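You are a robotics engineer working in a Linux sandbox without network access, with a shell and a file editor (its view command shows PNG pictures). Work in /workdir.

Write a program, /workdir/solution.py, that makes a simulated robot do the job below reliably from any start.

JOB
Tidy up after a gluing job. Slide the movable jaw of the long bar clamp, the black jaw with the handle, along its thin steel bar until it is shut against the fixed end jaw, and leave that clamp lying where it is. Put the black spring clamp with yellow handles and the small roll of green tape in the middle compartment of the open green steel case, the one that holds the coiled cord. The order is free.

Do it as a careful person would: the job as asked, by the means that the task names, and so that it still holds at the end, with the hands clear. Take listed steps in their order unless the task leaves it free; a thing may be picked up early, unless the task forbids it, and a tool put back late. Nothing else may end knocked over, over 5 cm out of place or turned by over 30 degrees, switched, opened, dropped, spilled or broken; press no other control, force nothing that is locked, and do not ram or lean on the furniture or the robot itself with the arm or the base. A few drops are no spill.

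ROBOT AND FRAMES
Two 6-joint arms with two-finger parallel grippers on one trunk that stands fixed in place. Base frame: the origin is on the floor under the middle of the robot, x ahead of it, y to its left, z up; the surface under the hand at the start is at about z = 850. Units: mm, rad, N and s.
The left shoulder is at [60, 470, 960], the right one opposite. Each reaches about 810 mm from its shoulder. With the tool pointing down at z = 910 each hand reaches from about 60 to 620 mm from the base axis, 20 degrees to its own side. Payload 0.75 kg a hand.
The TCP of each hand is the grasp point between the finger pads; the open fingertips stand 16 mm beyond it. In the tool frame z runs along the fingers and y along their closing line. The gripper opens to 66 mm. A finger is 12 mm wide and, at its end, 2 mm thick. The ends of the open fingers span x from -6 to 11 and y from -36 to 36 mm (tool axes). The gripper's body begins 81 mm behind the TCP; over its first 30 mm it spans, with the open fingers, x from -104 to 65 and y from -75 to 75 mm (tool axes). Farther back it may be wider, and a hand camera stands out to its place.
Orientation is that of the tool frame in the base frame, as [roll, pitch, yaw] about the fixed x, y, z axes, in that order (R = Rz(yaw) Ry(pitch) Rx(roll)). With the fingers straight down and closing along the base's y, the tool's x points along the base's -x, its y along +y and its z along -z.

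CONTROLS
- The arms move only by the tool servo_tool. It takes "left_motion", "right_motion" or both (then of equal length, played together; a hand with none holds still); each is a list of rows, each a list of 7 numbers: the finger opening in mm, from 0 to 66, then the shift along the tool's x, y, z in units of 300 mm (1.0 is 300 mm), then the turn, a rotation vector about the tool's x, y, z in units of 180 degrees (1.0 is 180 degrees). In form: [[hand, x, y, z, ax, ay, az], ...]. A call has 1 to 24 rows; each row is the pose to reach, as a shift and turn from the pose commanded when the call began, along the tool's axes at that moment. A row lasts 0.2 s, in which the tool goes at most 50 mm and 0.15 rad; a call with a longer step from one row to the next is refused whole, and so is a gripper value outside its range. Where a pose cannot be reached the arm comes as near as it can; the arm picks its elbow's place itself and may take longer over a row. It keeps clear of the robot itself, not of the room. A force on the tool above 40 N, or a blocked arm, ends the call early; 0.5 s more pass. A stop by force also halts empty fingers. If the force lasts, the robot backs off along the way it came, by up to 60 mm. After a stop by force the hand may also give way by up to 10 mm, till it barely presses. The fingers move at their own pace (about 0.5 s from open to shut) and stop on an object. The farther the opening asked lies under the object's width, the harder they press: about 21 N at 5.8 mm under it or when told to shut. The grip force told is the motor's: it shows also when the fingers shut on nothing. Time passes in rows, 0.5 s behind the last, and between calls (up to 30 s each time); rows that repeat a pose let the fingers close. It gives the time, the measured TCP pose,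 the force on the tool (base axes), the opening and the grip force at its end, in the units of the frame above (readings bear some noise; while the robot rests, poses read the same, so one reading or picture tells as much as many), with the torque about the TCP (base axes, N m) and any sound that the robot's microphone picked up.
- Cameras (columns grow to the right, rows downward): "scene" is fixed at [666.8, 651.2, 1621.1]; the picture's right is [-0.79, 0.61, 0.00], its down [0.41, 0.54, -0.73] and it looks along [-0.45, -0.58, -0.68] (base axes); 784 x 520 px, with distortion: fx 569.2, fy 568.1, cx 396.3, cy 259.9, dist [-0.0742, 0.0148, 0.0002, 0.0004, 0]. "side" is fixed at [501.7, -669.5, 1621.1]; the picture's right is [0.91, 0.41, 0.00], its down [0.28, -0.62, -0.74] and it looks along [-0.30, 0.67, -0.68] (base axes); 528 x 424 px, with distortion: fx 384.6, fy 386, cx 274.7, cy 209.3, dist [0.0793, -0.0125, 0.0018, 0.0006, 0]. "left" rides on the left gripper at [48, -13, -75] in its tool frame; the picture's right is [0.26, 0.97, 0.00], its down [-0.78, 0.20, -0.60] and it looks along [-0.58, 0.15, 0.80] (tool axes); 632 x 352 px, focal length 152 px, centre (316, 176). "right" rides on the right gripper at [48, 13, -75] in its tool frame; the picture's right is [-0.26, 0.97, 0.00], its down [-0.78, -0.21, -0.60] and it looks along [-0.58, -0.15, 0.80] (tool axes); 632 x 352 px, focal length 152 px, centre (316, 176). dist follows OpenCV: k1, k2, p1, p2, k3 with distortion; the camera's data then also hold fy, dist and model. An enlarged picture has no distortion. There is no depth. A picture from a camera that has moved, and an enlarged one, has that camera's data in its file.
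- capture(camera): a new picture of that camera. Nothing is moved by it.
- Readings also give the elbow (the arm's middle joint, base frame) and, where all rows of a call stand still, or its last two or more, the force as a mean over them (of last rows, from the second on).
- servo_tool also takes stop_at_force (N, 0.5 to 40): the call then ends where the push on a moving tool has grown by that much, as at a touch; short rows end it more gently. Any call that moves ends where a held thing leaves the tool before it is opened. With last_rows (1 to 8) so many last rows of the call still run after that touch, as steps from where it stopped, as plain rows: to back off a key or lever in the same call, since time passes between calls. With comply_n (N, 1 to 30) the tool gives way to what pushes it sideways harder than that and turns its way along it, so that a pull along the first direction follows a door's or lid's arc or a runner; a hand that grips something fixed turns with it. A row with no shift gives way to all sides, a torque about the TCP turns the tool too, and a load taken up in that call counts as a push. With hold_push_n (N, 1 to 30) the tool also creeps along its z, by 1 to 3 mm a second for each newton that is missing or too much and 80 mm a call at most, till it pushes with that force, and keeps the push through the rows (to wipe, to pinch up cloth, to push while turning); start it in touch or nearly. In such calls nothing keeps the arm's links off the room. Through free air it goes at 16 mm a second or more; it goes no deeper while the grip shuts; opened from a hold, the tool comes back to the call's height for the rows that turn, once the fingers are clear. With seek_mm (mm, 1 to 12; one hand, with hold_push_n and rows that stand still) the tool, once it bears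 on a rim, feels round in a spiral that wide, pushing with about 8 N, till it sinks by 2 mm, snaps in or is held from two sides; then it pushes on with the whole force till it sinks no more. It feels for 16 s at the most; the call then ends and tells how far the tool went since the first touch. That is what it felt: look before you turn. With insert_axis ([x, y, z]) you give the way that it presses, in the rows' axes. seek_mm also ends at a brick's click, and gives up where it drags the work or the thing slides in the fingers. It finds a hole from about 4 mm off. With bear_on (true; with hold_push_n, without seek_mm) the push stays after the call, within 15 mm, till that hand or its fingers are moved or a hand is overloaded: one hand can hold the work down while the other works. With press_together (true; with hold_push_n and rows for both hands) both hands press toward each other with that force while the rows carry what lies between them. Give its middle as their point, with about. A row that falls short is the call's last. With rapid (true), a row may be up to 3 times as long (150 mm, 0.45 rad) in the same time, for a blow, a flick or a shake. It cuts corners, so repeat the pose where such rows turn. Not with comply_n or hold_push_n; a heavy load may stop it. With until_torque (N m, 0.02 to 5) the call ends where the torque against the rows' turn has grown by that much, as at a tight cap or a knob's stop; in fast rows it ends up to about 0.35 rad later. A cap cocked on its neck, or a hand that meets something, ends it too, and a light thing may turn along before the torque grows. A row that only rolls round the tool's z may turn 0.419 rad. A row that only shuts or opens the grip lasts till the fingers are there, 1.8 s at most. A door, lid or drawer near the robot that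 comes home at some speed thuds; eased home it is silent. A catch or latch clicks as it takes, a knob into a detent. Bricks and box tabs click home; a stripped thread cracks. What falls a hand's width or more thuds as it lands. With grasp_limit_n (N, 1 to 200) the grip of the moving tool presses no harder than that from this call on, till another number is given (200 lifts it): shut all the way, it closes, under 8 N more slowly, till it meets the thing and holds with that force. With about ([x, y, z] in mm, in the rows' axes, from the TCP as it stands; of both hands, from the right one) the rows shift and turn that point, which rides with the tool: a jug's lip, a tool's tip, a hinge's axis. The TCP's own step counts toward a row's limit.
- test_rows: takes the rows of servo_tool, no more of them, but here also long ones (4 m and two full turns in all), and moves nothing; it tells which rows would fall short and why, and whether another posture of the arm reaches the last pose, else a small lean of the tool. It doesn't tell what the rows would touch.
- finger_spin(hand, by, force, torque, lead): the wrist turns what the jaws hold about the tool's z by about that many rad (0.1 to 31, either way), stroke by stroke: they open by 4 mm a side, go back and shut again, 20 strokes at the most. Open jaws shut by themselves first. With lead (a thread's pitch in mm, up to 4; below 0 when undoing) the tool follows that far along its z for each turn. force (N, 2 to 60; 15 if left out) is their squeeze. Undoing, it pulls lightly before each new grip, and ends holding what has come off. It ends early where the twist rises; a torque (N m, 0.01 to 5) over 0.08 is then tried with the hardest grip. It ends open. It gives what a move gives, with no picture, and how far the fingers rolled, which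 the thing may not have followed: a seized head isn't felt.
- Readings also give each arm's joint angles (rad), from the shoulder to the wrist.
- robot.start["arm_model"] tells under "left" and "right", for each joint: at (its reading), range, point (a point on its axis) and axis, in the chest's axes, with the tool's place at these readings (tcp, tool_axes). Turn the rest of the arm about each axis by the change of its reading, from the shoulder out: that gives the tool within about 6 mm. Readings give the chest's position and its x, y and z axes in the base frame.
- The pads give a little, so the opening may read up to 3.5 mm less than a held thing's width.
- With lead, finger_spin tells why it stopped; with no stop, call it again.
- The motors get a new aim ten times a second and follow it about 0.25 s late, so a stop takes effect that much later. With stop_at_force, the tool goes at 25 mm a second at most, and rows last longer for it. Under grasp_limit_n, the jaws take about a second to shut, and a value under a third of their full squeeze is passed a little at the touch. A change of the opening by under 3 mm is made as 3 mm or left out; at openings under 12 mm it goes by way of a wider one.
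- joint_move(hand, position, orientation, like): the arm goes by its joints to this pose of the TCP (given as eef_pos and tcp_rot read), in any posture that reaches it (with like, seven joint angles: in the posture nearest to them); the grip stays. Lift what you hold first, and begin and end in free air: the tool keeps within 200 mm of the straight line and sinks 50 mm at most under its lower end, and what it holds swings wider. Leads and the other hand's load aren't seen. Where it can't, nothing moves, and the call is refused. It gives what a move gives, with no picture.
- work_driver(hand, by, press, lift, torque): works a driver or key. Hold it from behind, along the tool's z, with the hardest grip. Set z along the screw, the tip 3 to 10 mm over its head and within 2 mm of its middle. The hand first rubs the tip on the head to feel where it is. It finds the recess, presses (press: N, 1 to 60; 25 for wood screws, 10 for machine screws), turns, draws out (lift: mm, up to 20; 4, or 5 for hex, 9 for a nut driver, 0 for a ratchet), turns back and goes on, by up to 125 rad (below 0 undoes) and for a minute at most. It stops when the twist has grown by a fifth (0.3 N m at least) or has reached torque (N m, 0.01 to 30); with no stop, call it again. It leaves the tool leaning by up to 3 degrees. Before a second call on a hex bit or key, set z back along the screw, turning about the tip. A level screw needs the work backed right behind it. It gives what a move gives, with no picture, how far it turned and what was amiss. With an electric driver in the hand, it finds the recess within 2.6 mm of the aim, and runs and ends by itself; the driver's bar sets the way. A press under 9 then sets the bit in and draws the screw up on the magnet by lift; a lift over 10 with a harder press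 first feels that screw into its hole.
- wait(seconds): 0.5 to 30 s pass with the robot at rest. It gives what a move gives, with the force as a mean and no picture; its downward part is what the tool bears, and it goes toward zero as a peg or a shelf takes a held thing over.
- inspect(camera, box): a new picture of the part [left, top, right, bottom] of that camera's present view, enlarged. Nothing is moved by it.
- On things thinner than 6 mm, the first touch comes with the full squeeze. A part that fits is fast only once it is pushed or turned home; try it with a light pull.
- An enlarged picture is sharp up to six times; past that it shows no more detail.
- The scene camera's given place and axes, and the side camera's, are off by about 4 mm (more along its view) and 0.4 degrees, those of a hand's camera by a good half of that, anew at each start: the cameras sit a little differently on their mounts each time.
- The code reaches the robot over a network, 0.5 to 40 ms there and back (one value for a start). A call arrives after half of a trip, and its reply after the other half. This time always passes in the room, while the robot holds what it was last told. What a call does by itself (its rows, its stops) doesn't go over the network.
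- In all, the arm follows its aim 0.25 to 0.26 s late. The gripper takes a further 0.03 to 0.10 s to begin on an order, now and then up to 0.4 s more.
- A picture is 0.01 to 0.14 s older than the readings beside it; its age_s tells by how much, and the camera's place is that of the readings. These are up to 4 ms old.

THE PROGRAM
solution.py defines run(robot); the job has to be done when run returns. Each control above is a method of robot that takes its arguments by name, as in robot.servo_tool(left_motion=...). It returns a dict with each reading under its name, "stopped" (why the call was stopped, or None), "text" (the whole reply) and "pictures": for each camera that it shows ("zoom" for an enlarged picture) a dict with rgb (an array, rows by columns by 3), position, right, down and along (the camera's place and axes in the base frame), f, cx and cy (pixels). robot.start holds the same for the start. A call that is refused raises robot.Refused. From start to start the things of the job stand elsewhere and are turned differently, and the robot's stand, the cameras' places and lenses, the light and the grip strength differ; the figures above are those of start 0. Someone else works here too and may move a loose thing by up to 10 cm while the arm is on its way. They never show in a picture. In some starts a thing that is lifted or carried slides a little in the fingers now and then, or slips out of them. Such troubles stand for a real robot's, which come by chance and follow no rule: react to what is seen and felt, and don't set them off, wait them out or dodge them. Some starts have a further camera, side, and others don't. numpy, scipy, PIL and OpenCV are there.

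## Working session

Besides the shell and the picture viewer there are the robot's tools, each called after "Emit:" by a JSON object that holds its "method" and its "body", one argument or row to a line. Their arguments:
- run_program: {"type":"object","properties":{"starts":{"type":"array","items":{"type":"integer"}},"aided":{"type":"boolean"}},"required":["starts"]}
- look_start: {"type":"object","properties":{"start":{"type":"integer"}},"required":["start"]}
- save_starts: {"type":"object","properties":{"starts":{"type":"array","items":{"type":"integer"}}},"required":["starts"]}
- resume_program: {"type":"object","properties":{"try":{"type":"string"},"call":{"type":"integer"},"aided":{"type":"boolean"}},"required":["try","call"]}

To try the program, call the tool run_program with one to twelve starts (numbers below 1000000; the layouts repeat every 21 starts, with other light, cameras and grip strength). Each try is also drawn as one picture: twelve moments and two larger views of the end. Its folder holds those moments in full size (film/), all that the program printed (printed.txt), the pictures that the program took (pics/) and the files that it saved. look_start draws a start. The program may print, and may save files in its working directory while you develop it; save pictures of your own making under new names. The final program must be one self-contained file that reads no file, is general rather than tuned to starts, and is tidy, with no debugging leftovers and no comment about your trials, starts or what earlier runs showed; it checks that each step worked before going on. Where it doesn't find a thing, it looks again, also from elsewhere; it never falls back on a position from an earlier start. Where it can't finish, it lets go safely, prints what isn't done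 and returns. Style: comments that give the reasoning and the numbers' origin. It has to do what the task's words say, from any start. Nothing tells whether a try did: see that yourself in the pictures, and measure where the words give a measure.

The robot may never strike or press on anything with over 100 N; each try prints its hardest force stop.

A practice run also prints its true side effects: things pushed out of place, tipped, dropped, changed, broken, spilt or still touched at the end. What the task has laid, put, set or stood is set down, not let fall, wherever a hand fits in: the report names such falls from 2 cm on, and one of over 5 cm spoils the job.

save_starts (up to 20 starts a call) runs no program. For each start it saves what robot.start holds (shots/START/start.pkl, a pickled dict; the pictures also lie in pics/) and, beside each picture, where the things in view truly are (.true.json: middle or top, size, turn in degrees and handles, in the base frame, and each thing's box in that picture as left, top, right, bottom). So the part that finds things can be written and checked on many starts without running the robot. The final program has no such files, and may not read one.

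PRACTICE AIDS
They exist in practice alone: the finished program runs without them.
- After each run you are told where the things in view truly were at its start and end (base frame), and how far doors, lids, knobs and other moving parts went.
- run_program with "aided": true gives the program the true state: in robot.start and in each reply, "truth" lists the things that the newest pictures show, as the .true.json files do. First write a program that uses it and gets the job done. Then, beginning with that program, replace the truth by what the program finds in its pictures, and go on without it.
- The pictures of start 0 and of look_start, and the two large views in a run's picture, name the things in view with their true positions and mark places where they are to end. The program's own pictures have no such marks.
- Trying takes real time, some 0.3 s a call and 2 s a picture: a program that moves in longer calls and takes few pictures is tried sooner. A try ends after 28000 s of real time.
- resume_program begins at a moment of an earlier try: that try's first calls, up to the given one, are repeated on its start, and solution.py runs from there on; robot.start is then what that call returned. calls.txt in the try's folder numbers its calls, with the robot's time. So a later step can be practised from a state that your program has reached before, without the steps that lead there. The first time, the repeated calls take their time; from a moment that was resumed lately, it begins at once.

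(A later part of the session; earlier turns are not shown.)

View /workdir/dev/h.png

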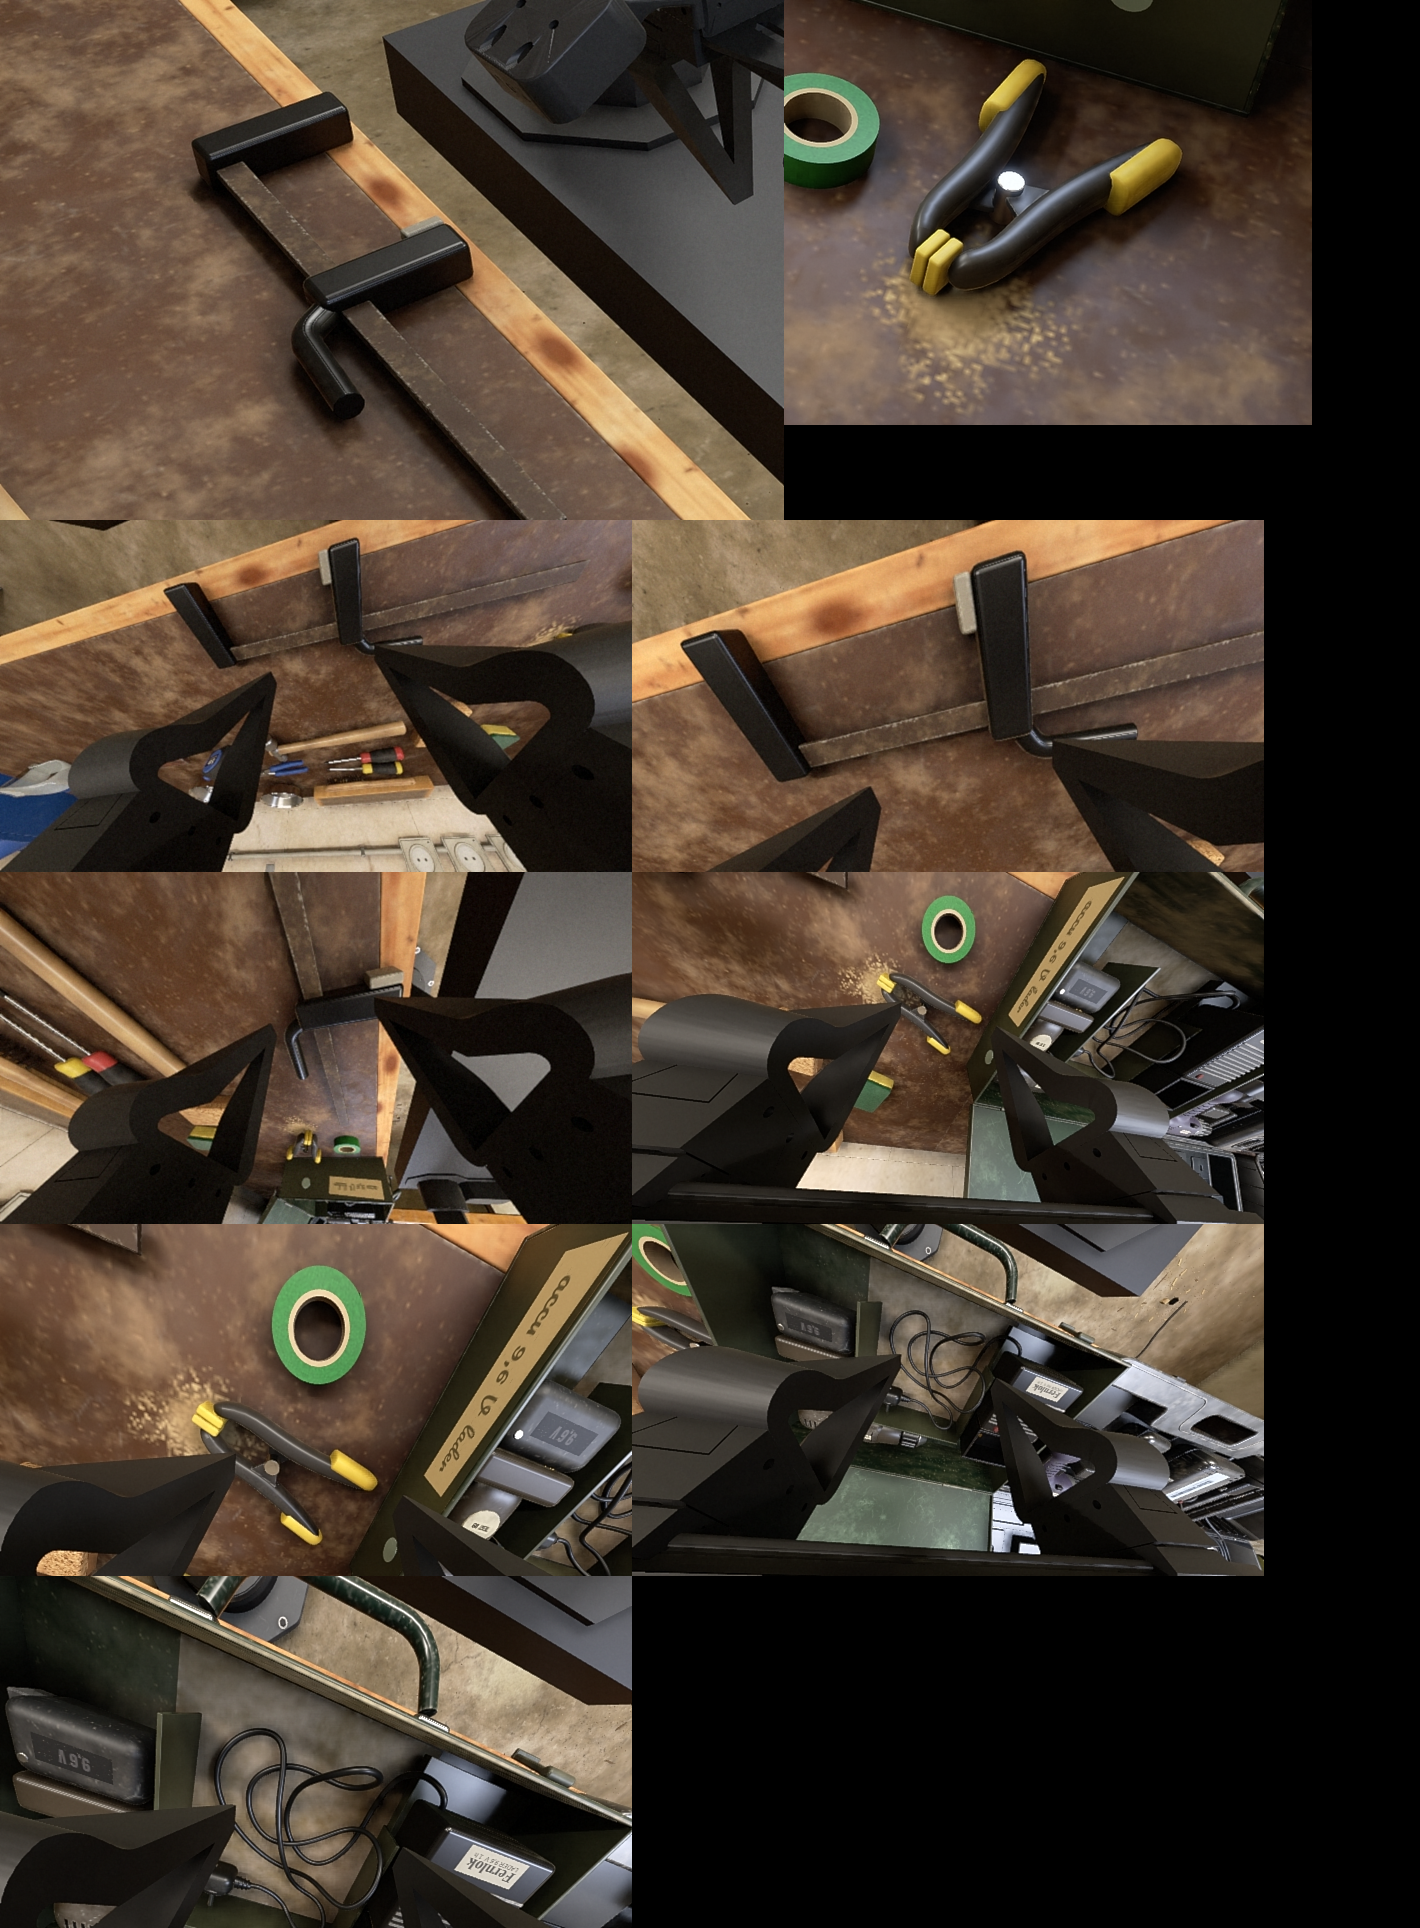

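```bash
cd /workdir; cat > dev/xlib.py <<'E'
import numpy as np, pickle, os
from scipy.spatial.transform import Rotation as Rot
LOG=[]
def rpy(v): return Rot.from_euler('xyz',v).as_matrix()
def down(yaw,lean=0,az=None):
    """fingers down, then tips swung by lean toward azimuth az"""
    R=Rot.from_euler('z',yaw).as_matrix()@np.diag([-1.,1,-1])
    az=yaw if az is None else az
    return Rot.from_rotvec(lean*np.array([np.sin(az),-np.cos(az),0])).as_matrix()@R
def proj(c,P):
    d=np.array(P)-c['position']; z=d@c['along']
    return c['cx']+c['f']*(d@c['right'])/z, c['cy']+c['f']*(d@c['down'])/z
class Ctx:
    def __init__(s,robot):
        s.r=robot; s.last=robot.start; s.g={'left':66,'right':66}; s.truth={t['name']:t for t in robot.start.get('truth',[])}
    def upd(s,o):
        s.last=o
        for t in o.get('truth',[]): s.truth[t['name']]=t
    def pose(s,h): return np.array(s.last[h+'_eef_pos']),rpy(s.last[h+'_tcp_rot'])
    def rel(s,h,dp,dR=np.eye(3),g=None,step=30,hold=0,quiet=False,**kw):
        p0,R0=s.pose(h); g=s.g[h] if g is None else g
        d=R0.T@np.array(dp,float); w=R0.T@Rot.from_matrix(dR).as_rotvec()
        n=max(1,int(np.ceil(max(np.linalg.norm(d)/step,np.linalg.norm(w)/0.135)))); n=min(n,24-hold)
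        rows=[[g,*(d*min(k,n)/n/300),*(w*min(k,n)/n/np.pi)] for k in range(1,n+1+hold)]
        o=s.r.servo_tool(**{h+'_motion':[[float(x) for x in r] for r in rows]},**kw)
        s.g[h]=g; s.upd(o)
        p1,R1=s.pose(h)
        extra=[l for l in o['text'].split('\n') if not l.startswith(('left_','right_','time_s','chest','left joints','right joints'))]
        if not quiet: print('MV',h,np.round(dp,1),'->',p1,'err',np.round(p1-p0-dp,1),np.round(np.degrees(Rot.from_matrix(R1@(dR@R0).T).as_rotvec()),1),'F',o[h+'_contact_force'],'w',o[h+'_grip_width'],o[h+'_grip_force'],o['stopped'],extra,o['time_s'])
        return o
    def go(s,h,p,R=None,g=None,fix=1,**kw):
        for i in range(1+fix):
            p0,R0=s.pose(h); R=R0 if R is None else R
            if i and np.linalg.norm(np.array(p)-p0)<1.5: break
            o=s.rel(h,np.array(p)-p0,R@R0.T,g,**kw)
            if o['stopped']: break
        return o
    def rec(s,tag,o,cam):
        for t in o.get('truth',[]): s.truth[t['name']]=t
        pic=list(o['pictures'].values())[0]
        LOG.append(dict(tag=tag,cam=cam,pic=pic,state={k:v for k,v in s.last.items() if k not in('pictures','truth','text')},truth=dict(s.truth)))
        return pic
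    def cap(s,cam,tag=''): return s.rec(tag,s.r.capture(camera=cam),cam)
    def box(s,cam,box,tag=''): return s.rec(tag,s.r.inspect(camera=cam,box=[int(b) for b in box]),cam)
    def insp(s,cam,P,mm,tag=''):
        c=s.r.start['pictures'][cam]; u,v=proj(c,P); H,W=c['rgb'].shape[:2]
        w=mm*c['f']/((np.array(P)-c['position'])@c['along']); h=w*H/W
        u=np.clip(u,w,W-w); v=np.clip(v,h,H-h)
        return s.box(cam,[u-w,v-h,u+w,v+h],tag)
    def save(s): pickle.dump(LOG,open('log.pkl','wb'))
E
cat > dev/x2.py <<'E'
def run(robot):
    C=Ctx(robot); T=C.truth
    tp=np.array(T['insulating tape']['centre']); sp=np.array(T['spring clamp']['centre']); bay=np.array(T['steel case middle bay']['top']); bar=np.array(T['bar clamp']['centre'])
    for cam in('scene','side'):
        C.insp(cam,bar+[30,-110,0],200,'bar'); C.insp(cam,bar+[30,110,0],200,'bar2'); C.insp(cam,(tp+sp)/2,220,'mid'); C.insp(cam,sp,120,'spr'); C.insp(cam,bay+[40,0,50],300,'case')
    # gripper outline
    c=robot.start['pictures']['scene']
    az=np.arctan2(-c['along'][1],-c['along'][0])
    for h in ['right']:
      for k,(yaw,lean) in enumerate([(0,0),(np.pi/2,0),(np.pi*.75,0)]):
        C.go(h,[200,-200,1100],down(yaw,lean),fix=0)
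        for cam in('scene','side'): C.insp(cam,[200,-200,1170],200,'grip%d'%k)
    for k,(p,R) in enumerate([(bar+[20,-100,200],down(0)),(bar+[20,-100,110],down(0)),(bar+[20,-100,60],down(0)),(bar+[-30,-100,120],down(0,-.5)),(bar+[0,100,150],down(0))]):
        C.go('right',p,R); C.cap('right','r%d'%k); C.box('right',[158,0,474,176],'rz%d'%k)
    C.go('right',[250,-350,1100],down(0))
    a=np.arctan2(sp[1]-470,sp[0]-60)
    for k,(p,R) in enumerate([(tp+[20,0,150],down(a)),(tp+[20,0,60],down(a)),(sp+[0,0,130],down(a,.4)),(sp+[10,-10,70],down(a,.3)),(sp+[0,0,130],down(a+1,.4,a)),(sp+[-50,50,200],down(a,.4)),(bay+[30,0,230],down(0)),(bay+[60,0,170],down(0)),(bay+[30,0,200],down(-1.5)),(bay+[-30,0,200],down(0,-.5))]):
        C.go('left',p,R); C.cap('left','l%d'%k); C.box('left',[158,0,474,176],'lz%d'%k)
    C.save()
E
cat dev/xlib.py dev/x2.py > solution.py
```

```text
(no output)
```

Emit:
{"method": "run_program", "body": {
  "starts": [11],
  "aided": true
}}

```text
start 11: the program ran to its end; ended at 49 s after 80 calls; force stops 0; side effects: none; picture: runs/005_start11/film.png
truly, at the start (base frame, mm): bar clamp jaw middle [330.0, -299.0, 864.0], slid to 100.0 (shut -35.0, open 300.0); spring clamp middle [453.0, 4.0, 862.0], turned -136.0 degrees; steel case middle bay top [367.0, 355.0, 854.0], turned -90.0 degrees; insulating tape middle [286.0, 100.0, 859.0], turned 86.0 degrees; steel drill case latch middle [254.0, 200.0, 902.0], turned to 172.0 degrees (shut 0.0, open 172.0); square battery catch middle [332.0, 177.0, 883.0], turned to -0.0 degrees (shut 0.0, open 7.0); square battery middle [351.0, 216.0, 883.0], turned 90.0 degrees; old cordless drill middle [456.0, 255.0, 883.0], turned 90.0 degrees; old cordless drill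 trigger middle [463.0, 254.0, 883.0], slid to -0.0 (shut 0.0, open 8.0); steel case handle middle [229.0, 347.0, 897.0], turned to 28.2 degrees (shut 0.0, open 85.0); box charger plug middle [445.0, 305.0, 871.0], turned -174.0 degrees; bar clamp middle [308.0, -284.0, 864.0], turned 0.0 degrees; box charger cord middle [365.0, 375.0, 871.0]; steel drill case middle [406.0, 350.0, 896.0], turned -90.0 degrees; sanding block middle [580.0, -150.0, 865.0], turned -10.0 degrees; old cordless drill chuck middle [508.0, 362.0, 882.0], turned to 0.4 degrees (shut 0.0, open 360.0)
truly, at the end (base frame, mm): bar clamp jaw middle [330.0, -299.0, 864.0], slid to 100.0 (shut -35.0, open 300.0); spring clamp middle [453.0, 4.0, 862.0], turned -136.0 degrees; steel case middle bay top [367.0, 355.0, 854.0], turned -90.0 degrees; insulating tape middle [383.0, 86.0, 859.0], turned 88.0 degrees; box charger cord middle [365.0, 375.0, 871.0]; steel case handle middle [229.0, 347.0, 897.0], turned to 28.2 degrees (shut 0.0, open 85.0); steel drill case middle [406.0, 350.0, 896.0], turned -90.0 degrees; box charger middle [387.0, 492.0, 903.0], turned -90.0 degrees; box charger plug middle [445.0, 305.0, 871.0], turned -174.0 degrees; square battery middle [351.0, 216.0, 883.0], turned 90.0 degrees; steel drill case latch middle [254.0, 500.0, 902.0], turned to 172.0 degrees (shut 0.0, open 172.0); steel drill case latch middle [254.0, 200.0, 902.0], turned to 172.0 degrees (shut 0.0, open 172.0); old cordless drill trigger middle [463.0, 254.0, 883.0], slid to -0.0 (shut 0.0, open 8.0); old cordless drill chuck middle [508.0, 362.0, 882.0], turned to 0.4 degrees (shut 0.0, open 360.0); square battery catch middle [332.0, 177.0, 883.0], turned to -0.0 degrees (shut 0.0, open 7.0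); old cordless drill middle [456.0, 255.0, 883.0], turned 90.0 degrees
truly, parts that move: bar clamp jaw slides from -35 (shut) to 300 (open) mm: 100 at the start, 100 to 100 on the way, 100 at the end; steel drill case latch turns from 0 (shut) to 172 (open) degrees: 172 at the start, 172 to 172 on the way, 172 at the end; square battery catch turns from 0 (shut) to 7 (open) degrees: -0 at the start, -0 to -0 on the way, -0 at the end; old cordless drill trigger slides from 0 (shut) to 8 (open) mm: -0 at the start, -0 to -0 on the way, -0 at the end; steel case handle turns from 0 (shut) to 85 (open) degrees: 28.2 at the start, 28.2 to 28.2 on the way, 28.2 at the end; old cordless drill chuck turns from 0 (shut) to 360 (open) degrees: 0.4 at the start, 0.4 to 0.4 on the way, 0.4 at the end; steel drill case lid turns from 0 (shut) to 121 (open) degrees: 121 at the start, 121 to 121 on the way, 121 at the end; steel drill case latch turns from 0 (shut) to 172 (open) degrees: 172 at the start, 172 to 172 on the way, 172 at the end
9.2 1008. ] err [-0.2 -0.8 -1. ] [ 0.4  0.  -0.3] F [8.9, -14.7, 2.1] w 66.0 0.1 None [] 24.5
MV left [  0.2   0.8 -89. ] -> [307.4 100.2 937.3] err [ 1.4  0.2 18.3] [-2.  -0.9 -0.1] F [-0.8, -1.3, 4.9] w 66.0 0.1 None [] 25.6
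MV left [ -1.4  -0.2 -18.3] -> [307.   98.3 921.9] err [ 1.  -1.7  2.9] [-0.9 -0.2 -0.1] F [-6.3, 8.4, 2.9] w 65.4 0.0 None [] 26.3
MV left [146.  -94.3  70.1] -> [452.4   7.  980.2] err [ -0.6   3.  -11.8] [1.3 0.5 0.3] F [-15.3, 17.4, -4.7] w 66.0 0.2 None [] 28.4
MV left [ 0.6 -3.  11.8] -> [453.8   4.5 984.5] err [ 0.8  0.5 -7.5] [0.6 0.1 0.2] F [-11.9, 13.7, -7.2] w 66.0 0.1 None [] 29.1
MV left [  9.2 -10.5 -52.5] -> [460.9  -6.4 940.1] err [-2.1 -0.4  8.1] [-0.7 -0.2 -0.1] F [-17.9, 20.3, -4.5] w 66.0 0.1 None [] 30.1
MV left [ 2.1  0.4 -8.1] -> [462.2  -6.3 931.4] err [-0.8 -0.3 -0.6] [ 0.1  0.2 -0.1] F [-17.8, 21.4, -4.5] w 66.0 0.0 None [] 30.8
MV left [-9.2 10.3 60.6] -> [455.3   2.5 969.5] err [  2.3  -1.5 -22.5] [ 1.4  1.2 -0.2] F [19.2, -22.1, 4.5] w 66.0 0.1 None [] 32.9
MV left [-2.3  1.5 22.5] -> [454.1   5.1 992. ] err [1.1 1.1 0. ] [-0.  -0.1  0.5] F [12.3, -12.9, 0.6] w 66.0 0.1 None [] 33.6
MV left [-51.1  48.9  70. ] -> [ 403.9   53.8 1067.1] err [ 0.9 -0.2  5.1] [-0.6 -0.1  0.4] F [13.9, -16.5, 5.6] w 66.0 0.1 None [] 35.8
MV left [-0.9  0.2 -5.1] -> [ 401.8   54.5 1065.2] err [-1.2  0.5  3.2] [ 0.1 -0.2 -0.4] F [7.0, -7.6, -0.2] w 66.0 0.1 None [] 36.5
MV left [ -4.8 300.5  18.8] -> [ 398.7  353.5 1082.3] err [ 1.7 -1.5 -1.7] [-1.3 -0.3 -0.5] F [13.8, -5.5, 4.0] w 66.0 0.1 None [] 39.3
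MV left [-1.7  1.5  1.7] -> [ 395.9  359.  1082.3] err [-1.1  4.  -1.7] [-0.1  0.5  0.1] F [3.2, -0.3, -4.5] w 66.0 0.1 None [] 40.0
MV left [ 31.1  -4.  -58.3] -> [ 424.   353.5 1037.8] err [-3.  -1.5 13.8] [-0.5 -1.3  0.1] F [0.7, -1.8, 5.2] w 66.0 0.0 None [] 41.1
MV left [  3.    1.5 -13.8] -> [ 426.2  355.1 1023.2] err [-0.8  0.1 -0.8] [ 0.  -0.4  0.1] F [1.2, -1.0, 6.4] w 66.0 0.1 None [] 41.9
MV left [-29.2  -0.1  30.8] -> [ 402.3  356.7 1042.4] err [  5.3   1.7 -11.6] [0.5 1.3 0.7] F [14.1, -3.2, 0.7] w 66.0 0.1 None [] 44.8
MV left [-5.3 -1.7 11.6] -> [ 396.8  354.8 1051.7] err [-0.2 -0.2 -2.3] [ 0.3  0.6 -0.3] F [8.8, -1.7, -1.7] w 66.0 0.1 None [] 45.5
MV left [-59.8   0.2   2.3] -> [ 335.4  354.4 1064.4] err [-1.6 -0.6 10.4] [-0.7 -2.5 -0.8] F [0.4, -0.6, 3.7] w 66.0 0.0 None [] 48.5
MV left [  1.6   0.6 -10.4] -> [ 335.7  355.9 1055.6] err [-1.3  0.9  1.6] [-0.1 -0.2  0.1] F [1.5, -0.2, 4.0] w 66.0 0.0 None [] 49.2
```

```bash
cd /workdir; cat > dev/vis.py <<'E'
import numpy as np, cv2, pickle
from PIL import Image
def mont(ims,cols,path,scale=1):
    H=max(i.shape[0] for i in ims);W=max(i.shape[1] for i in ims);rows=(len(ims)+cols-1)//cols
    out=np.zeros((H*rows,W*cols,3),np.uint8)
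    for k,i in enumerate(ims):
        if i.ndim==2: i=np.dstack([i]*3)
        out[(k//cols)*H:(k//cols)*H+i.shape[0],(k%cols)*W:(k%cols)*W+i.shape[1]]=np.clip(i,0,255)
    if scale!=1: out=cv2.resize(out,None,fx=scale,fy=scale,interpolation=cv2.INTER_AREA if scale<1 else cv2.INTER_LINEAR)
    Image.fromarray(out).save(path)
def project(c,P):
    d=np.asarray(P,float)-c['position']; z=d@c['along']; x=(d@c['right'])/z; y=(d@c['down'])/z
    if 'dist' in c:
        k1,k2,p1,p2,k3=c['dist']; r2=x*x+y*y; k=1+r2*(k1+r2*(k2+r2*k3))
        x,y=x*k+2*p1*x*y+p2*(r2+2*x*x), y*k+p1*(r2+2*y*y)+2*p2*x*y
    u=c['cx']+c['f']*x; v=c['cy']+c.get('fy',c['f'])*y
    return np.stack([np.where(z>1,u,-1e4),np.where(z>1,v,-1e4)],-1)
def ortho(c,x0,x1,y0,y1,z,res=1.):
    X,Y=np.meshgrid(np.arange(x0,x1,res),np.arange(y0,y1,res),indexing='ij')
    uv=project(c,np.dstack([X,Y,np.full_like(X,z,dtype=float)])).astype(np.float32)-0.5
    return cv2.remap(c['rgb'],uv[...,0],uv[...,1],cv2.INTER_LINEAR)
E
cd dev; python3 - <<'E'
from vis import *
L=pickle.load(open('../runs/005_start11/log.pkl','rb'))
print([(i,l['tag'],l['cam']) for i,l in enumerate(L)])
mont([l['pic']['rgb'] for l in L if l['tag'].startswith('grip')],2,'h.png',0.9)
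E
```

```text
[(0, 'bar', 'scene'), (1, 'bar2', 'scene'), (2, 'mid', 'scene'), (3, 'spr', 'scene'), (4, 'case', 'scene'), (5, 'bar', 'side'), (6, 'bar2', 'side'), (7, 'mid', 'side'), (8, 'spr', 'side'), (9, 'case', 'side'), (10, 'grip0', 'scene'), (11, 'grip0', 'side'), (12, 'grip1', 'scene'), (13, 'grip1', 'side'), (14, 'grip2', 'scene'), (15, 'grip2', 'side'), (16, 'r0', 'right'), (17, 'rz0', 'right'), (18, 'r1', 'right'), (19, 'rz1', 'right'), (20, 'r2', 'right'), (21, 'rz2', 'right'), (22, 'r3', 'right'), (23, 'rz3', 'right'), (24, 'r4', 'right'), (25, 'rz4', 'right'), (26, 'l0', 'left'), (27, 'lz0', 'left'), (28, 'l1', 'left'), (29, 'lz1', 'left'), (30, 'l2', 'left'), (31, 'lz2', 'left'), (32, 'l3', 'left'), (33, 'lz3', 'left'), (34, 'l4', 'left'), (35, 'lz4', 'left'), (36, 'l5', 'left'), (37, 'lz5', 'left'), (38, 'l6', 'left'), (39, 'lz6', 'left'), (40, 'l7', 'left'), (41, 'lz7', 'left'), (42, 'l8', 'left'), (43, 'lz8', 'left'), (44, 'l9', 'left'), (45, 'lz9', 'left')]
```

View /workdir/dev/h.png

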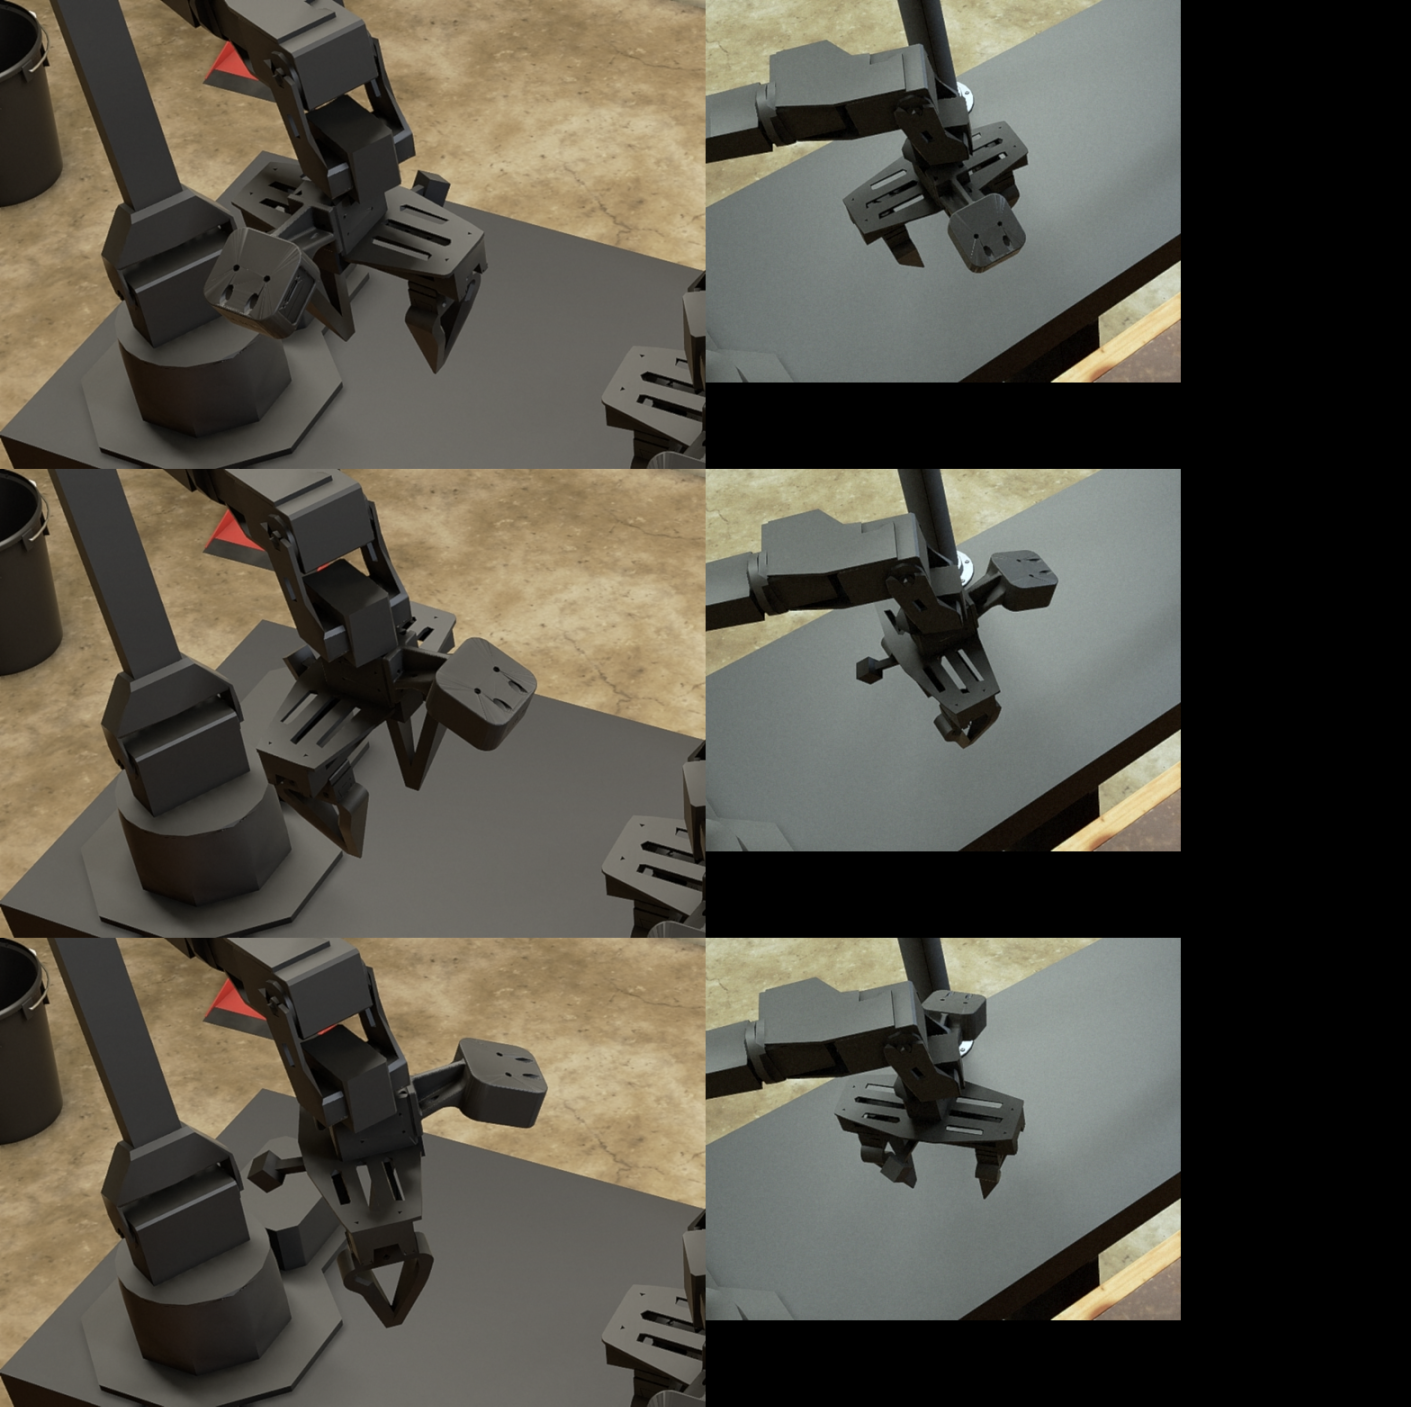

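```bash
cd /workdir/dev; python3 - <<'E'
from vis import *
L=pickle.load(open('../runs/005_start11/log.pkl','rb'))
D={(l['tag']):l for l in L}
mont([D[t]['pic']['rgb'] for t in ['r1','r2','l1','l2','l3','l4','l6','l7']],2,'h.png')
ims=[ortho(L[2]['pic'],230,600,-120,200,850,.7),ortho(L[7]['pic'],230,600,-120,200,850,.7),ortho(D['l5']['pic'],230,600,-120,200,850,.7)]
mont(ims,3,'h2.png')
E
```

```text
(no output)
```

View /workdir/dev/h.png

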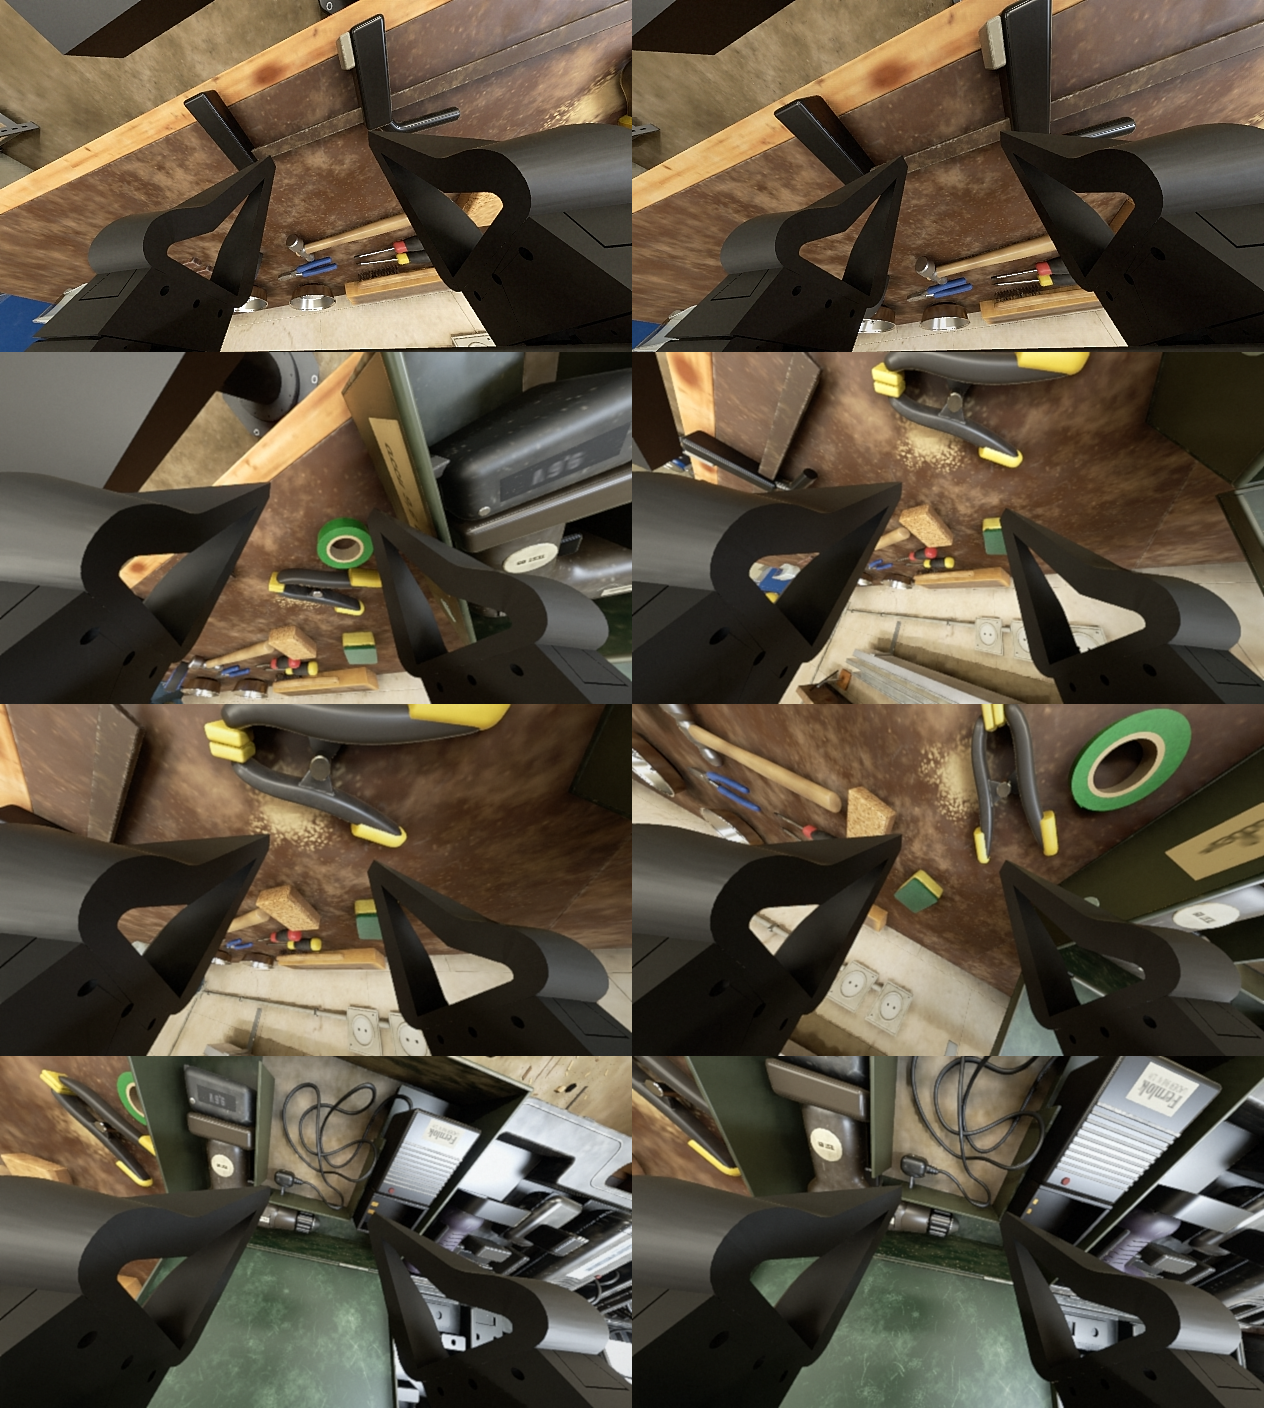

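View /workdir/dev/h2.png

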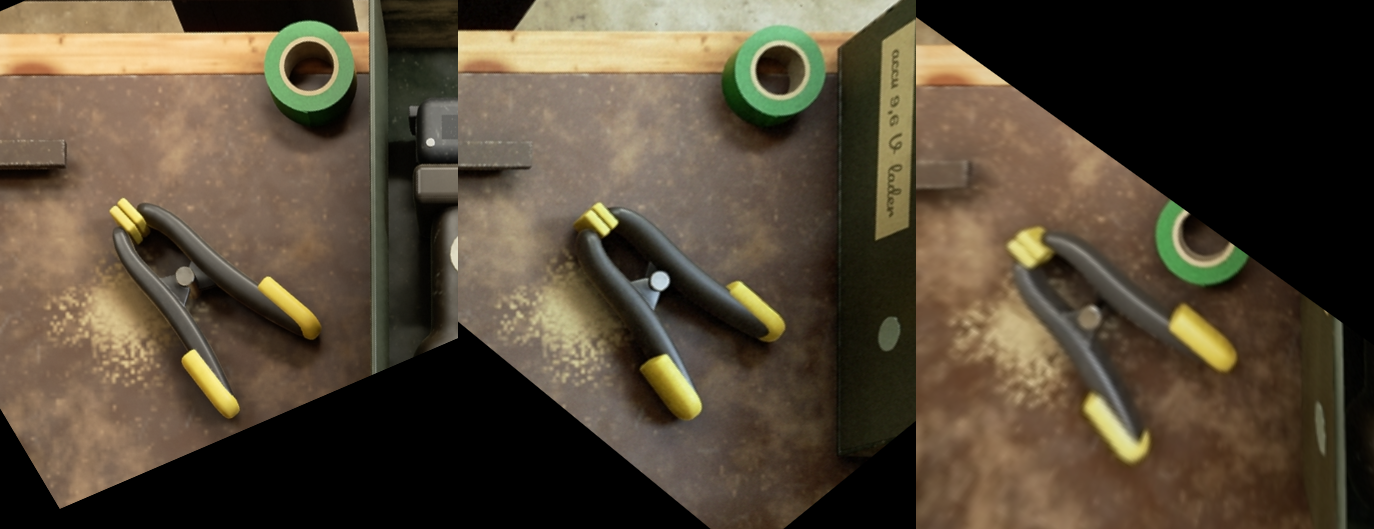

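```bash
cd /workdir/dev; cat > reg.py <<'E'
from vis import *
from scipy.spatial.transform import Rotation as Rot
from scipy.optimize import least_squares
X0,X1,Y0,Y1=200,800,-650,350
def grid(z=850,res=1.):
    X,Y=np.meshgrid(np.arange(X0,X1,res),np.arange(Y0,Y1,res),indexing='ij'); return np.dstack([X,Y,np.full_like(X,z,dtype=float)])
G=grid()
def warp(c,mask=None):
    uv=(project(c,G)-.5).astype(np.float32); H,W=c['rgb'].shape[:2]
    im=cv2.remap(c['rgb'],uv[...,0],uv[...,1],cv2.INTER_LINEAR)
    m=np.ones((H,W),np.uint8) if mask is None else mask.astype(np.uint8)
    ok=cv2.remap(m,uv[...,0],uv[...,1],cv2.INTER_NEAREST)>0
    ok&=(uv[...,0]>1)&(uv[...,1]>1)&(uv[...,0]<W-2)&(uv[...,1]<H-2)
    return im,ok
def band(im,ok):
    g=np.log(im.astype(np.float32)@np.float32([.5,.4,.1])+8); w=ok.astype(np.float32)
    b=lambda s:cv2.GaussianBlur(g*w,(0,0),s)/np.maximum(cv2.GaussianBlur(w,(0,0),s),1e-3)
    d=b(1.2)-b(7)
    return np.tanh(d/0.08)*w
def make_map(pics):
    im=np.zeros(G.shape,np.uint8); ok=np.zeros(G.shape[:2],bool)
    for c in sorted(pics,key=lambda c:c['f']):
        i,o=warp(c); im[o]=i[o]; ok|=o
    return im,ok,band(im,ok)
def moved(c,x):
    R=Rot.from_rotvec(x[:3]).as_matrix(); d=dict(c)
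    for k in('right','down','along'): d[k]=R@c[k]
    d['position']=c['position']+x[3:]; return d
def fmask(c):
    H,W=c['rgb'].shape[:2]
    g=cv2.GaussianBlur(c['rgb'],(0,0),1).astype(float)
    v,u=np.mgrid[:H,:W]; y=(v-c['cy'])/c['f']
    red=(g[...,0]-g[...,2])/(g.sum(2)+30)
    return ~((y<9)&(y>-.4)&(cv2.dilate((red<0.04).astype(np.uint8),np.ones((5,5)))>0))
def register(c,M,verbose=False):
    x=np.zeros(6); mask=fmask(c); mi,mok,mb=M
    for it,(S,tol) in enumerate([(40,4),(10,2),(4,1.2)]):
        cc=moved(c,x); im,ok=warp(cc,mask)
        d=G-cc['position']; r=np.linalg.norm(d,axis=2); ok&=(-d[...,2]/r>0.4)&(r/c['f']<3.0)
        b=band(im,ok); h=20; A=[];B=[]
        cover=cv2.blur((ok&mok).astype(np.float32),(2*h+1,2*h+1))
        for i in range(S+h,G.shape[0]-S-h,14):
            for j in range(S+h,G.shape[1]-S-h,14):
                if cover[i,j]<.85: continue
                s=cv2.matchTemplate(mb[i-h-S:i+h+S+1,j-h-S:j+h+S+1],b[i-h:i+h+1,j-h:j+h+1],cv2.TM_CCOEFF_NORMED)
                a,e=np.unravel_index(s.argmax(),s.shape)
                if s[a,e]<.45 or min(a,e)==0 or max(a,e)==2*S: continue
                sub=lambda l,m,r:0.5*(l-r)/(l-2*m+r-1e-9)
                A.append(G[i,j]);B.append(G[i,j]+[a-S+sub(*s[a-1:a+2,e]),e-S+sub(*s[a,e-1:e+2]),0])
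        A=np.array(A);B=np.array(B)
        if len(A)<8: return None
        Hm,inl=cv2.findHomography(A[:,:2],B[:,:2],cv2.RANSAC,tol); inl=inl.ravel()>0
        rays=(A-cc['position'])@Rot.from_rotvec(x[:3]).as_matrix()
        def res(x,sel):
            d=rays[sel]@Rot.from_rotvec(x[:3]).as_matrix().T; p=c['position']+x[3:]
            return ((p+d*((850-p[2])/d[:,2:]))-B[sel])[:,:2]
        sol=least_squares(lambda x:np.r_[res(x,inl).ravel(),x[:3]/.1,x[3:]/15],x,loss='soft_l1',f_scale=.7); x=sol.x
        e=np.linalg.norm(res(x,inl),axis=1)
        if verbose: print(it,len(A),inl.sum(),np.median(e))
    sd=np.sqrt(np.diag(np.linalg.inv(sol.jac.T@sol.jac)))
    return x,inl.sum(),len(A),np.median(e),sd
if __name__=='__main__':
    import sys,time
    np.set_printoptions(precision=1,suppress=True,linewidth=200)
    L=pickle.load(open(sys.argv[1]+'/log.pkl','rb'))
    Ms={cam:make_map([l['pic'] for l in L if l['cam']==cam and not l['tag'].startswith('grip')]) for cam in('scene','side')}
    for l in L:
        if l['cam'] in('left','right') and 'z' not in l['tag']:
            for cam,M in Ms.items():
                t=time.time();r=register(l['pic'],M)
                if r is None: print(l['tag'],cam,None); continue
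                x=r[0]; p=np.array(l['state'][l['cam']+'_eef_pos']); c=l['pic']['position']; Rt=Rot.from_euler('xyz',l['state'][l['cam']+'_tcp_rot']).as_matrix()
                tcp=c+x[3:]+Rot.from_rotvec(x[:3]).apply(p-c)
                print(l['tag'],cam[:2],'rot',np.degrees(x[:3]),'tool',np.degrees(Rt.T@x[:3]),'dcam',x[3:],'dtcp',tcp-p,r[1],r[2],round(r[3],2),np.array(l['state'][l['cam']+'_joint angles'])[[0,1,3,4,5,6]])
E
python3 reg.py ../runs/005_start11
```

```text
r0 sc rot [ 3.1  0.2 -4.6] tool [-3.1  0.2  4.6] dcam [1.7 4.8 0.2] dtcp [ 0.4  5.1 -0.7] 302 326 0.27 [ 0.3 -0.3  1.8  0.   1.6  0.3]
r0 si rot [ 3.   0.2 -5.1] tool [-3.   0.2  5.1] dcam [-2.2 -0.7  1.7] dtcp [-3.6 -0.8  0.9] 183 214 0.26 [ 0.3 -0.3  1.8  0.   1.6  0.3]
r1 sc rot [ 2.9  0.3 -5.6] tool [-2.9  0.3  5.6] dcam [2.4 4.9 0.7] dtcp [ 0.8  4.2 -0.2] 212 249 0.22 [ 0.3 -0.2  2.1 -0.   1.3  0.3]
r1 si rot [ 2.8  0.4 -6.1] tool [-2.8  0.4  6.1] dcam [-1.1 -0.1  1.9] dtcp [-3.  -1.3  1. ] 131 149 0.31 [ 0.3 -0.2  2.1 -0.   1.3  0.3]
r2 sc rot [ 2.7  0.2 -6.1] tool [-2.8  0.2  6.1] dcam [3.1 4.9 1.5] dtcp [1.4 3.5 0.7] 169 189 0.21 [ 0.3 -0.1  2.2  0.   1.1  0.3]
r2 si rot [ 2.7  0.2 -6.6] tool [-2.7  0.1  6.6] dcam [-1.1 -0.5  2.1] dtcp [-2.8 -2.3  1.4] 75 81 0.22 [ 0.3 -0.1  2.2  0.   1.1  0.3]
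r3 sc rot [ 1.   0.2 -5.2] tool [-3.4  0.2  4.1] dcam [3.7 4.2 0.5] dtcp [2.3 5.3 0.3] 202 231 0.21 [ 0.3 -0.1  2.   0.1  1.7  0.2]
r3 si rot [ 1.   0.2 -5.7] tool [-3.6  0.2  4.5] dcam [-0.2 -1.   1.6] dtcp [-1.7  0.   1.4] 126 152 0.32 [ 0.3 -0.1  2.   0.1  1.7  0.2]
r4 sc rot [ 2.2  1.8 -5. ] tool [-2.2  1.8  5. ] dcam [0.3 3.  1.3] dtcp [-3.3  1.9 -0.6] 267 310 0.27 [0.9 0.1 1.6 0.  1.4 0.9]
r4 si rot [ 2.3  1.7 -5.5] tool [-2.3  1.7  5.5] dcam [-2.3 -1.7  1.8] dtcp [-5.9 -3.1 -0.1] 255 319 0.21 [0.9 0.1 1.6 0.  1.4 0.9]
l0 sc rot [-0.1  3.   0.4] tool [ 2.4  1.9 -0.4] dcam [ 5.2  2.2 -2.9] dtcp [ 1.4  2.4 -4.9] 154 183 0.41 [ 1.   0.3  1.3 -0.   1.5  0.1]
l0 si rot [-0.1  3.3 -0. ] tool [2.6 2.  0. ] dcam [ 6.3 -1.  -1.2] dtcp [ 1.9 -1.1 -3.3] 159 183 0.37 [ 1.   0.3  1.3 -0.   1.5  0.1]
l1 sc rot [-0.2  3.2  0.9] tool [ 2.6  1.9 -0.9] dcam [ 6.1  1.6 -1.8] dtcp [ 2.3  1.9 -3.9] 65 94 0.44 [1.  0.4 1.6 0.  1.2 0.1]
l1 si rot [-0.3  3.2  0.5] tool [ 2.6  1.9 -0.5] dcam [ 6.4 -2.2 -1.7] dtcp [ 2.4 -2.3 -3.8] 70 94 0.36 [1.  0.4 1.6 0.  1.2 0.1]
l2 sc rot [0.  3.1 0.1] tool [ 2.1  2.  -1. ] dcam [ 6.3  3.1 -2.3] dtcp [ 3.6  3.2 -5.3] 151 222 0.27 [ 0.9  0.7  0.9 -0.   1.2  0. ]
l2 si rot [-0.1  3.4 -0.5] tool [ 2.6  2.1 -0.6] dcam [ 8.  -1.  -1.6] dtcp [ 4.4 -1.6 -4.8] 152 207 0.37 [ 0.9  0.7  0.9 -0.   1.2  0. ]
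l3 sc rot [-0.2  3.   0.1] tool [ 2.3  1.7 -0.8] dcam [ 6.   3.8 -1.3] dtcp [ 3.   3.6 -3.8] 143 173 0.32 [ 0.9  0.9  0.7  0.   1.3 -0. ]
l3 si rot [-0.2  3.2 -0.4] tool [ 2.6  1.9 -0.4] dcam [ 6.9 -1.4 -1. ] dtcp [ 3.4 -1.9 -3.7] 120 151 0.37 [ 0.9  0.9  0.7  0.   1.3 -0. ]
l4 sc rot [-0.   2.6  0.3] tool [-0.5  2.3 -1.1] dcam [ 9.   4.5 -1.9] dtcp [ 6.1  4.8 -4.7] 100 133 0.16 [ 0.9  0.7  0.8 -0.   1.2  1. ]
l4 si rot [-0.3  2.5 -0.2] tool [-0.1  2.4 -0.6] dcam [ 8.6  0.7 -2.1] dtcp [ 5.9  0.1 -4.8] 97 118 0.25 [ 0.9  0.7  0.8 -0.   1.2  1. ]
l5 sc rot [-0.1  2.9  0. ] tool [ 2.1  1.8 -0.9] dcam [ 5.8  2.6 -2.7] dtcp [ 3.2  2.5 -5.4] 184 211 0.32 [ 0.9  0.4  1.1 -0.   1.3  0. ]
l5 si rot [-0.1  3.2 -0.5] tool [ 2.5  1.9 -0.5] dcam [ 7.4 -1.3 -1.6] dtcp [ 4.2 -1.9 -4.5] 191 218 0.34 [ 0.9  0.4  1.1 -0.   1.3  0. ]
l6 sc rot [ -2.9   0.1 -10.9] tool [ 2.8  0.1 10.9] dcam [ 20.7  -4.7 -95.6] dtcp [ 21.8 -17.5 -96. ] 7 11 0.84 [ 0.3 -0.   1.5  0.   1.7  0.3]
l6 si rot [-5.4  2.4 -6.2] tool [5.3 2.4 6.3] dcam [24.  66.2 10.1] dtcp [21.6 54.1  7.5] 7 8 1.12 [ 0.3 -0.   1.5  0.   1.7  0.3]
l7 sc rot [5.6 9.5 2.6] tool [-5.6  9.4 -2.6] dcam [ -1.5 -26.9 -28.2] dtcp [-15.  -17.6 -33.4] 9 14 0.37 [ 0.3  0.1  1.6 -0.   1.5  0.3]
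l7 side None
l8 sc rot [ 3.4 -2.6  3.5] tool [-2.8  3.2 -3.5] dcam [  0.1 -55.1 -20.8] dtcp [  6.1 -49.5 -22.5] 9 15 0.94 [ 0.3 -0.   1.6 -0.   1.6 -1.2]
l8 si rot [-10.6  -3.2   8.8] tool [ -2.4 -10.9  -8.7] dcam [ -23.5   -0.3 -143.1] dtcp [ -11.8  -10.1 -132.5] 7 11 0.76 [ 0.3 -0.   1.6 -0.   1.6 -1.2]
l9 sc rot [-2.9  0.3  1.5] tool [3.2 0.3 0. ] dcam [-15.3   4.4  -4.7] dtcp [-16.    0.1  -5.2] 24 43 0.54 [0.3 0.1 1.5 0.2 2.  0.3]
l9 si rot [-3.1  2.9 -0.5] tool [2.4 2.9 1.9] dcam [ 8.9  4.  -3. ] dtcp [ 4.6 -0.7 -3.8] 18 26 0.25 [0.3 0.1 1.5 0.2 2.  0.3]
```

```bash
cd /workdir/dev; cat >> vis.py <<'E'
def gridded(im,x0,y0,res,step=10):
    im=im.copy()
    for i in range(im.shape[0]):
        x=x0+i*res
        if abs(x/step-round(x/step))<res/step/2-1e-9 or abs(x/step-round(x/step))<1e-9:
            big=round(x/step)%5==0
            im[i,::(2 if big else 6)]=(0,255,255)
            if big: cv2.putText(im,str(int(round(x))),(2,i-2),0,.4,(255,255,255))
    for j in range(im.shape[1]):
        y=y0+j*res
        if abs(y/step-round(y/step))<res/step/2-1e-9 or abs(y/step-round(y/step))<1e-9:
            big=round(y/step)%5==0
            im[::(2 if big else 6),j]=(0,255,255)
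            if big: cv2.putText(im,str(int(round(y))),(j+2,12),0,.4,(255,255,255))
    return im
def gam(im,g=.6): return (255*(im/255.)**g).astype(np.uint8)
E
python3 - <<'E'
from reg import *
L=pickle.load(open('../runs/005_start11/log.pkl','rb'))
D={(l['tag']):l for l in L}
M=make_map([l['pic'] for l in L if l['cam']=='scene' and not l['tag'].startswith('grip')])
x=register(D['r0']['pic'],M)[0]; c=moved(D['rz0']['pic'],x)
ims=[gridded(gam(ortho(k,240,420,-520,-210,878,.4)),240,-520,.4) for k in (L[0]['pic'],c)]
x=register(D['r3']['pic'],M)[0]; c=moved(D['r3']['pic'],x)
ims+=[gridded(gam(ortho(k,240,420,-520,-210,z,.4)),240,-520,.4) for k,z in ((c,878),(c,866))]
mont(ims,2,'h.png')
E
```

```text
(no output)
```

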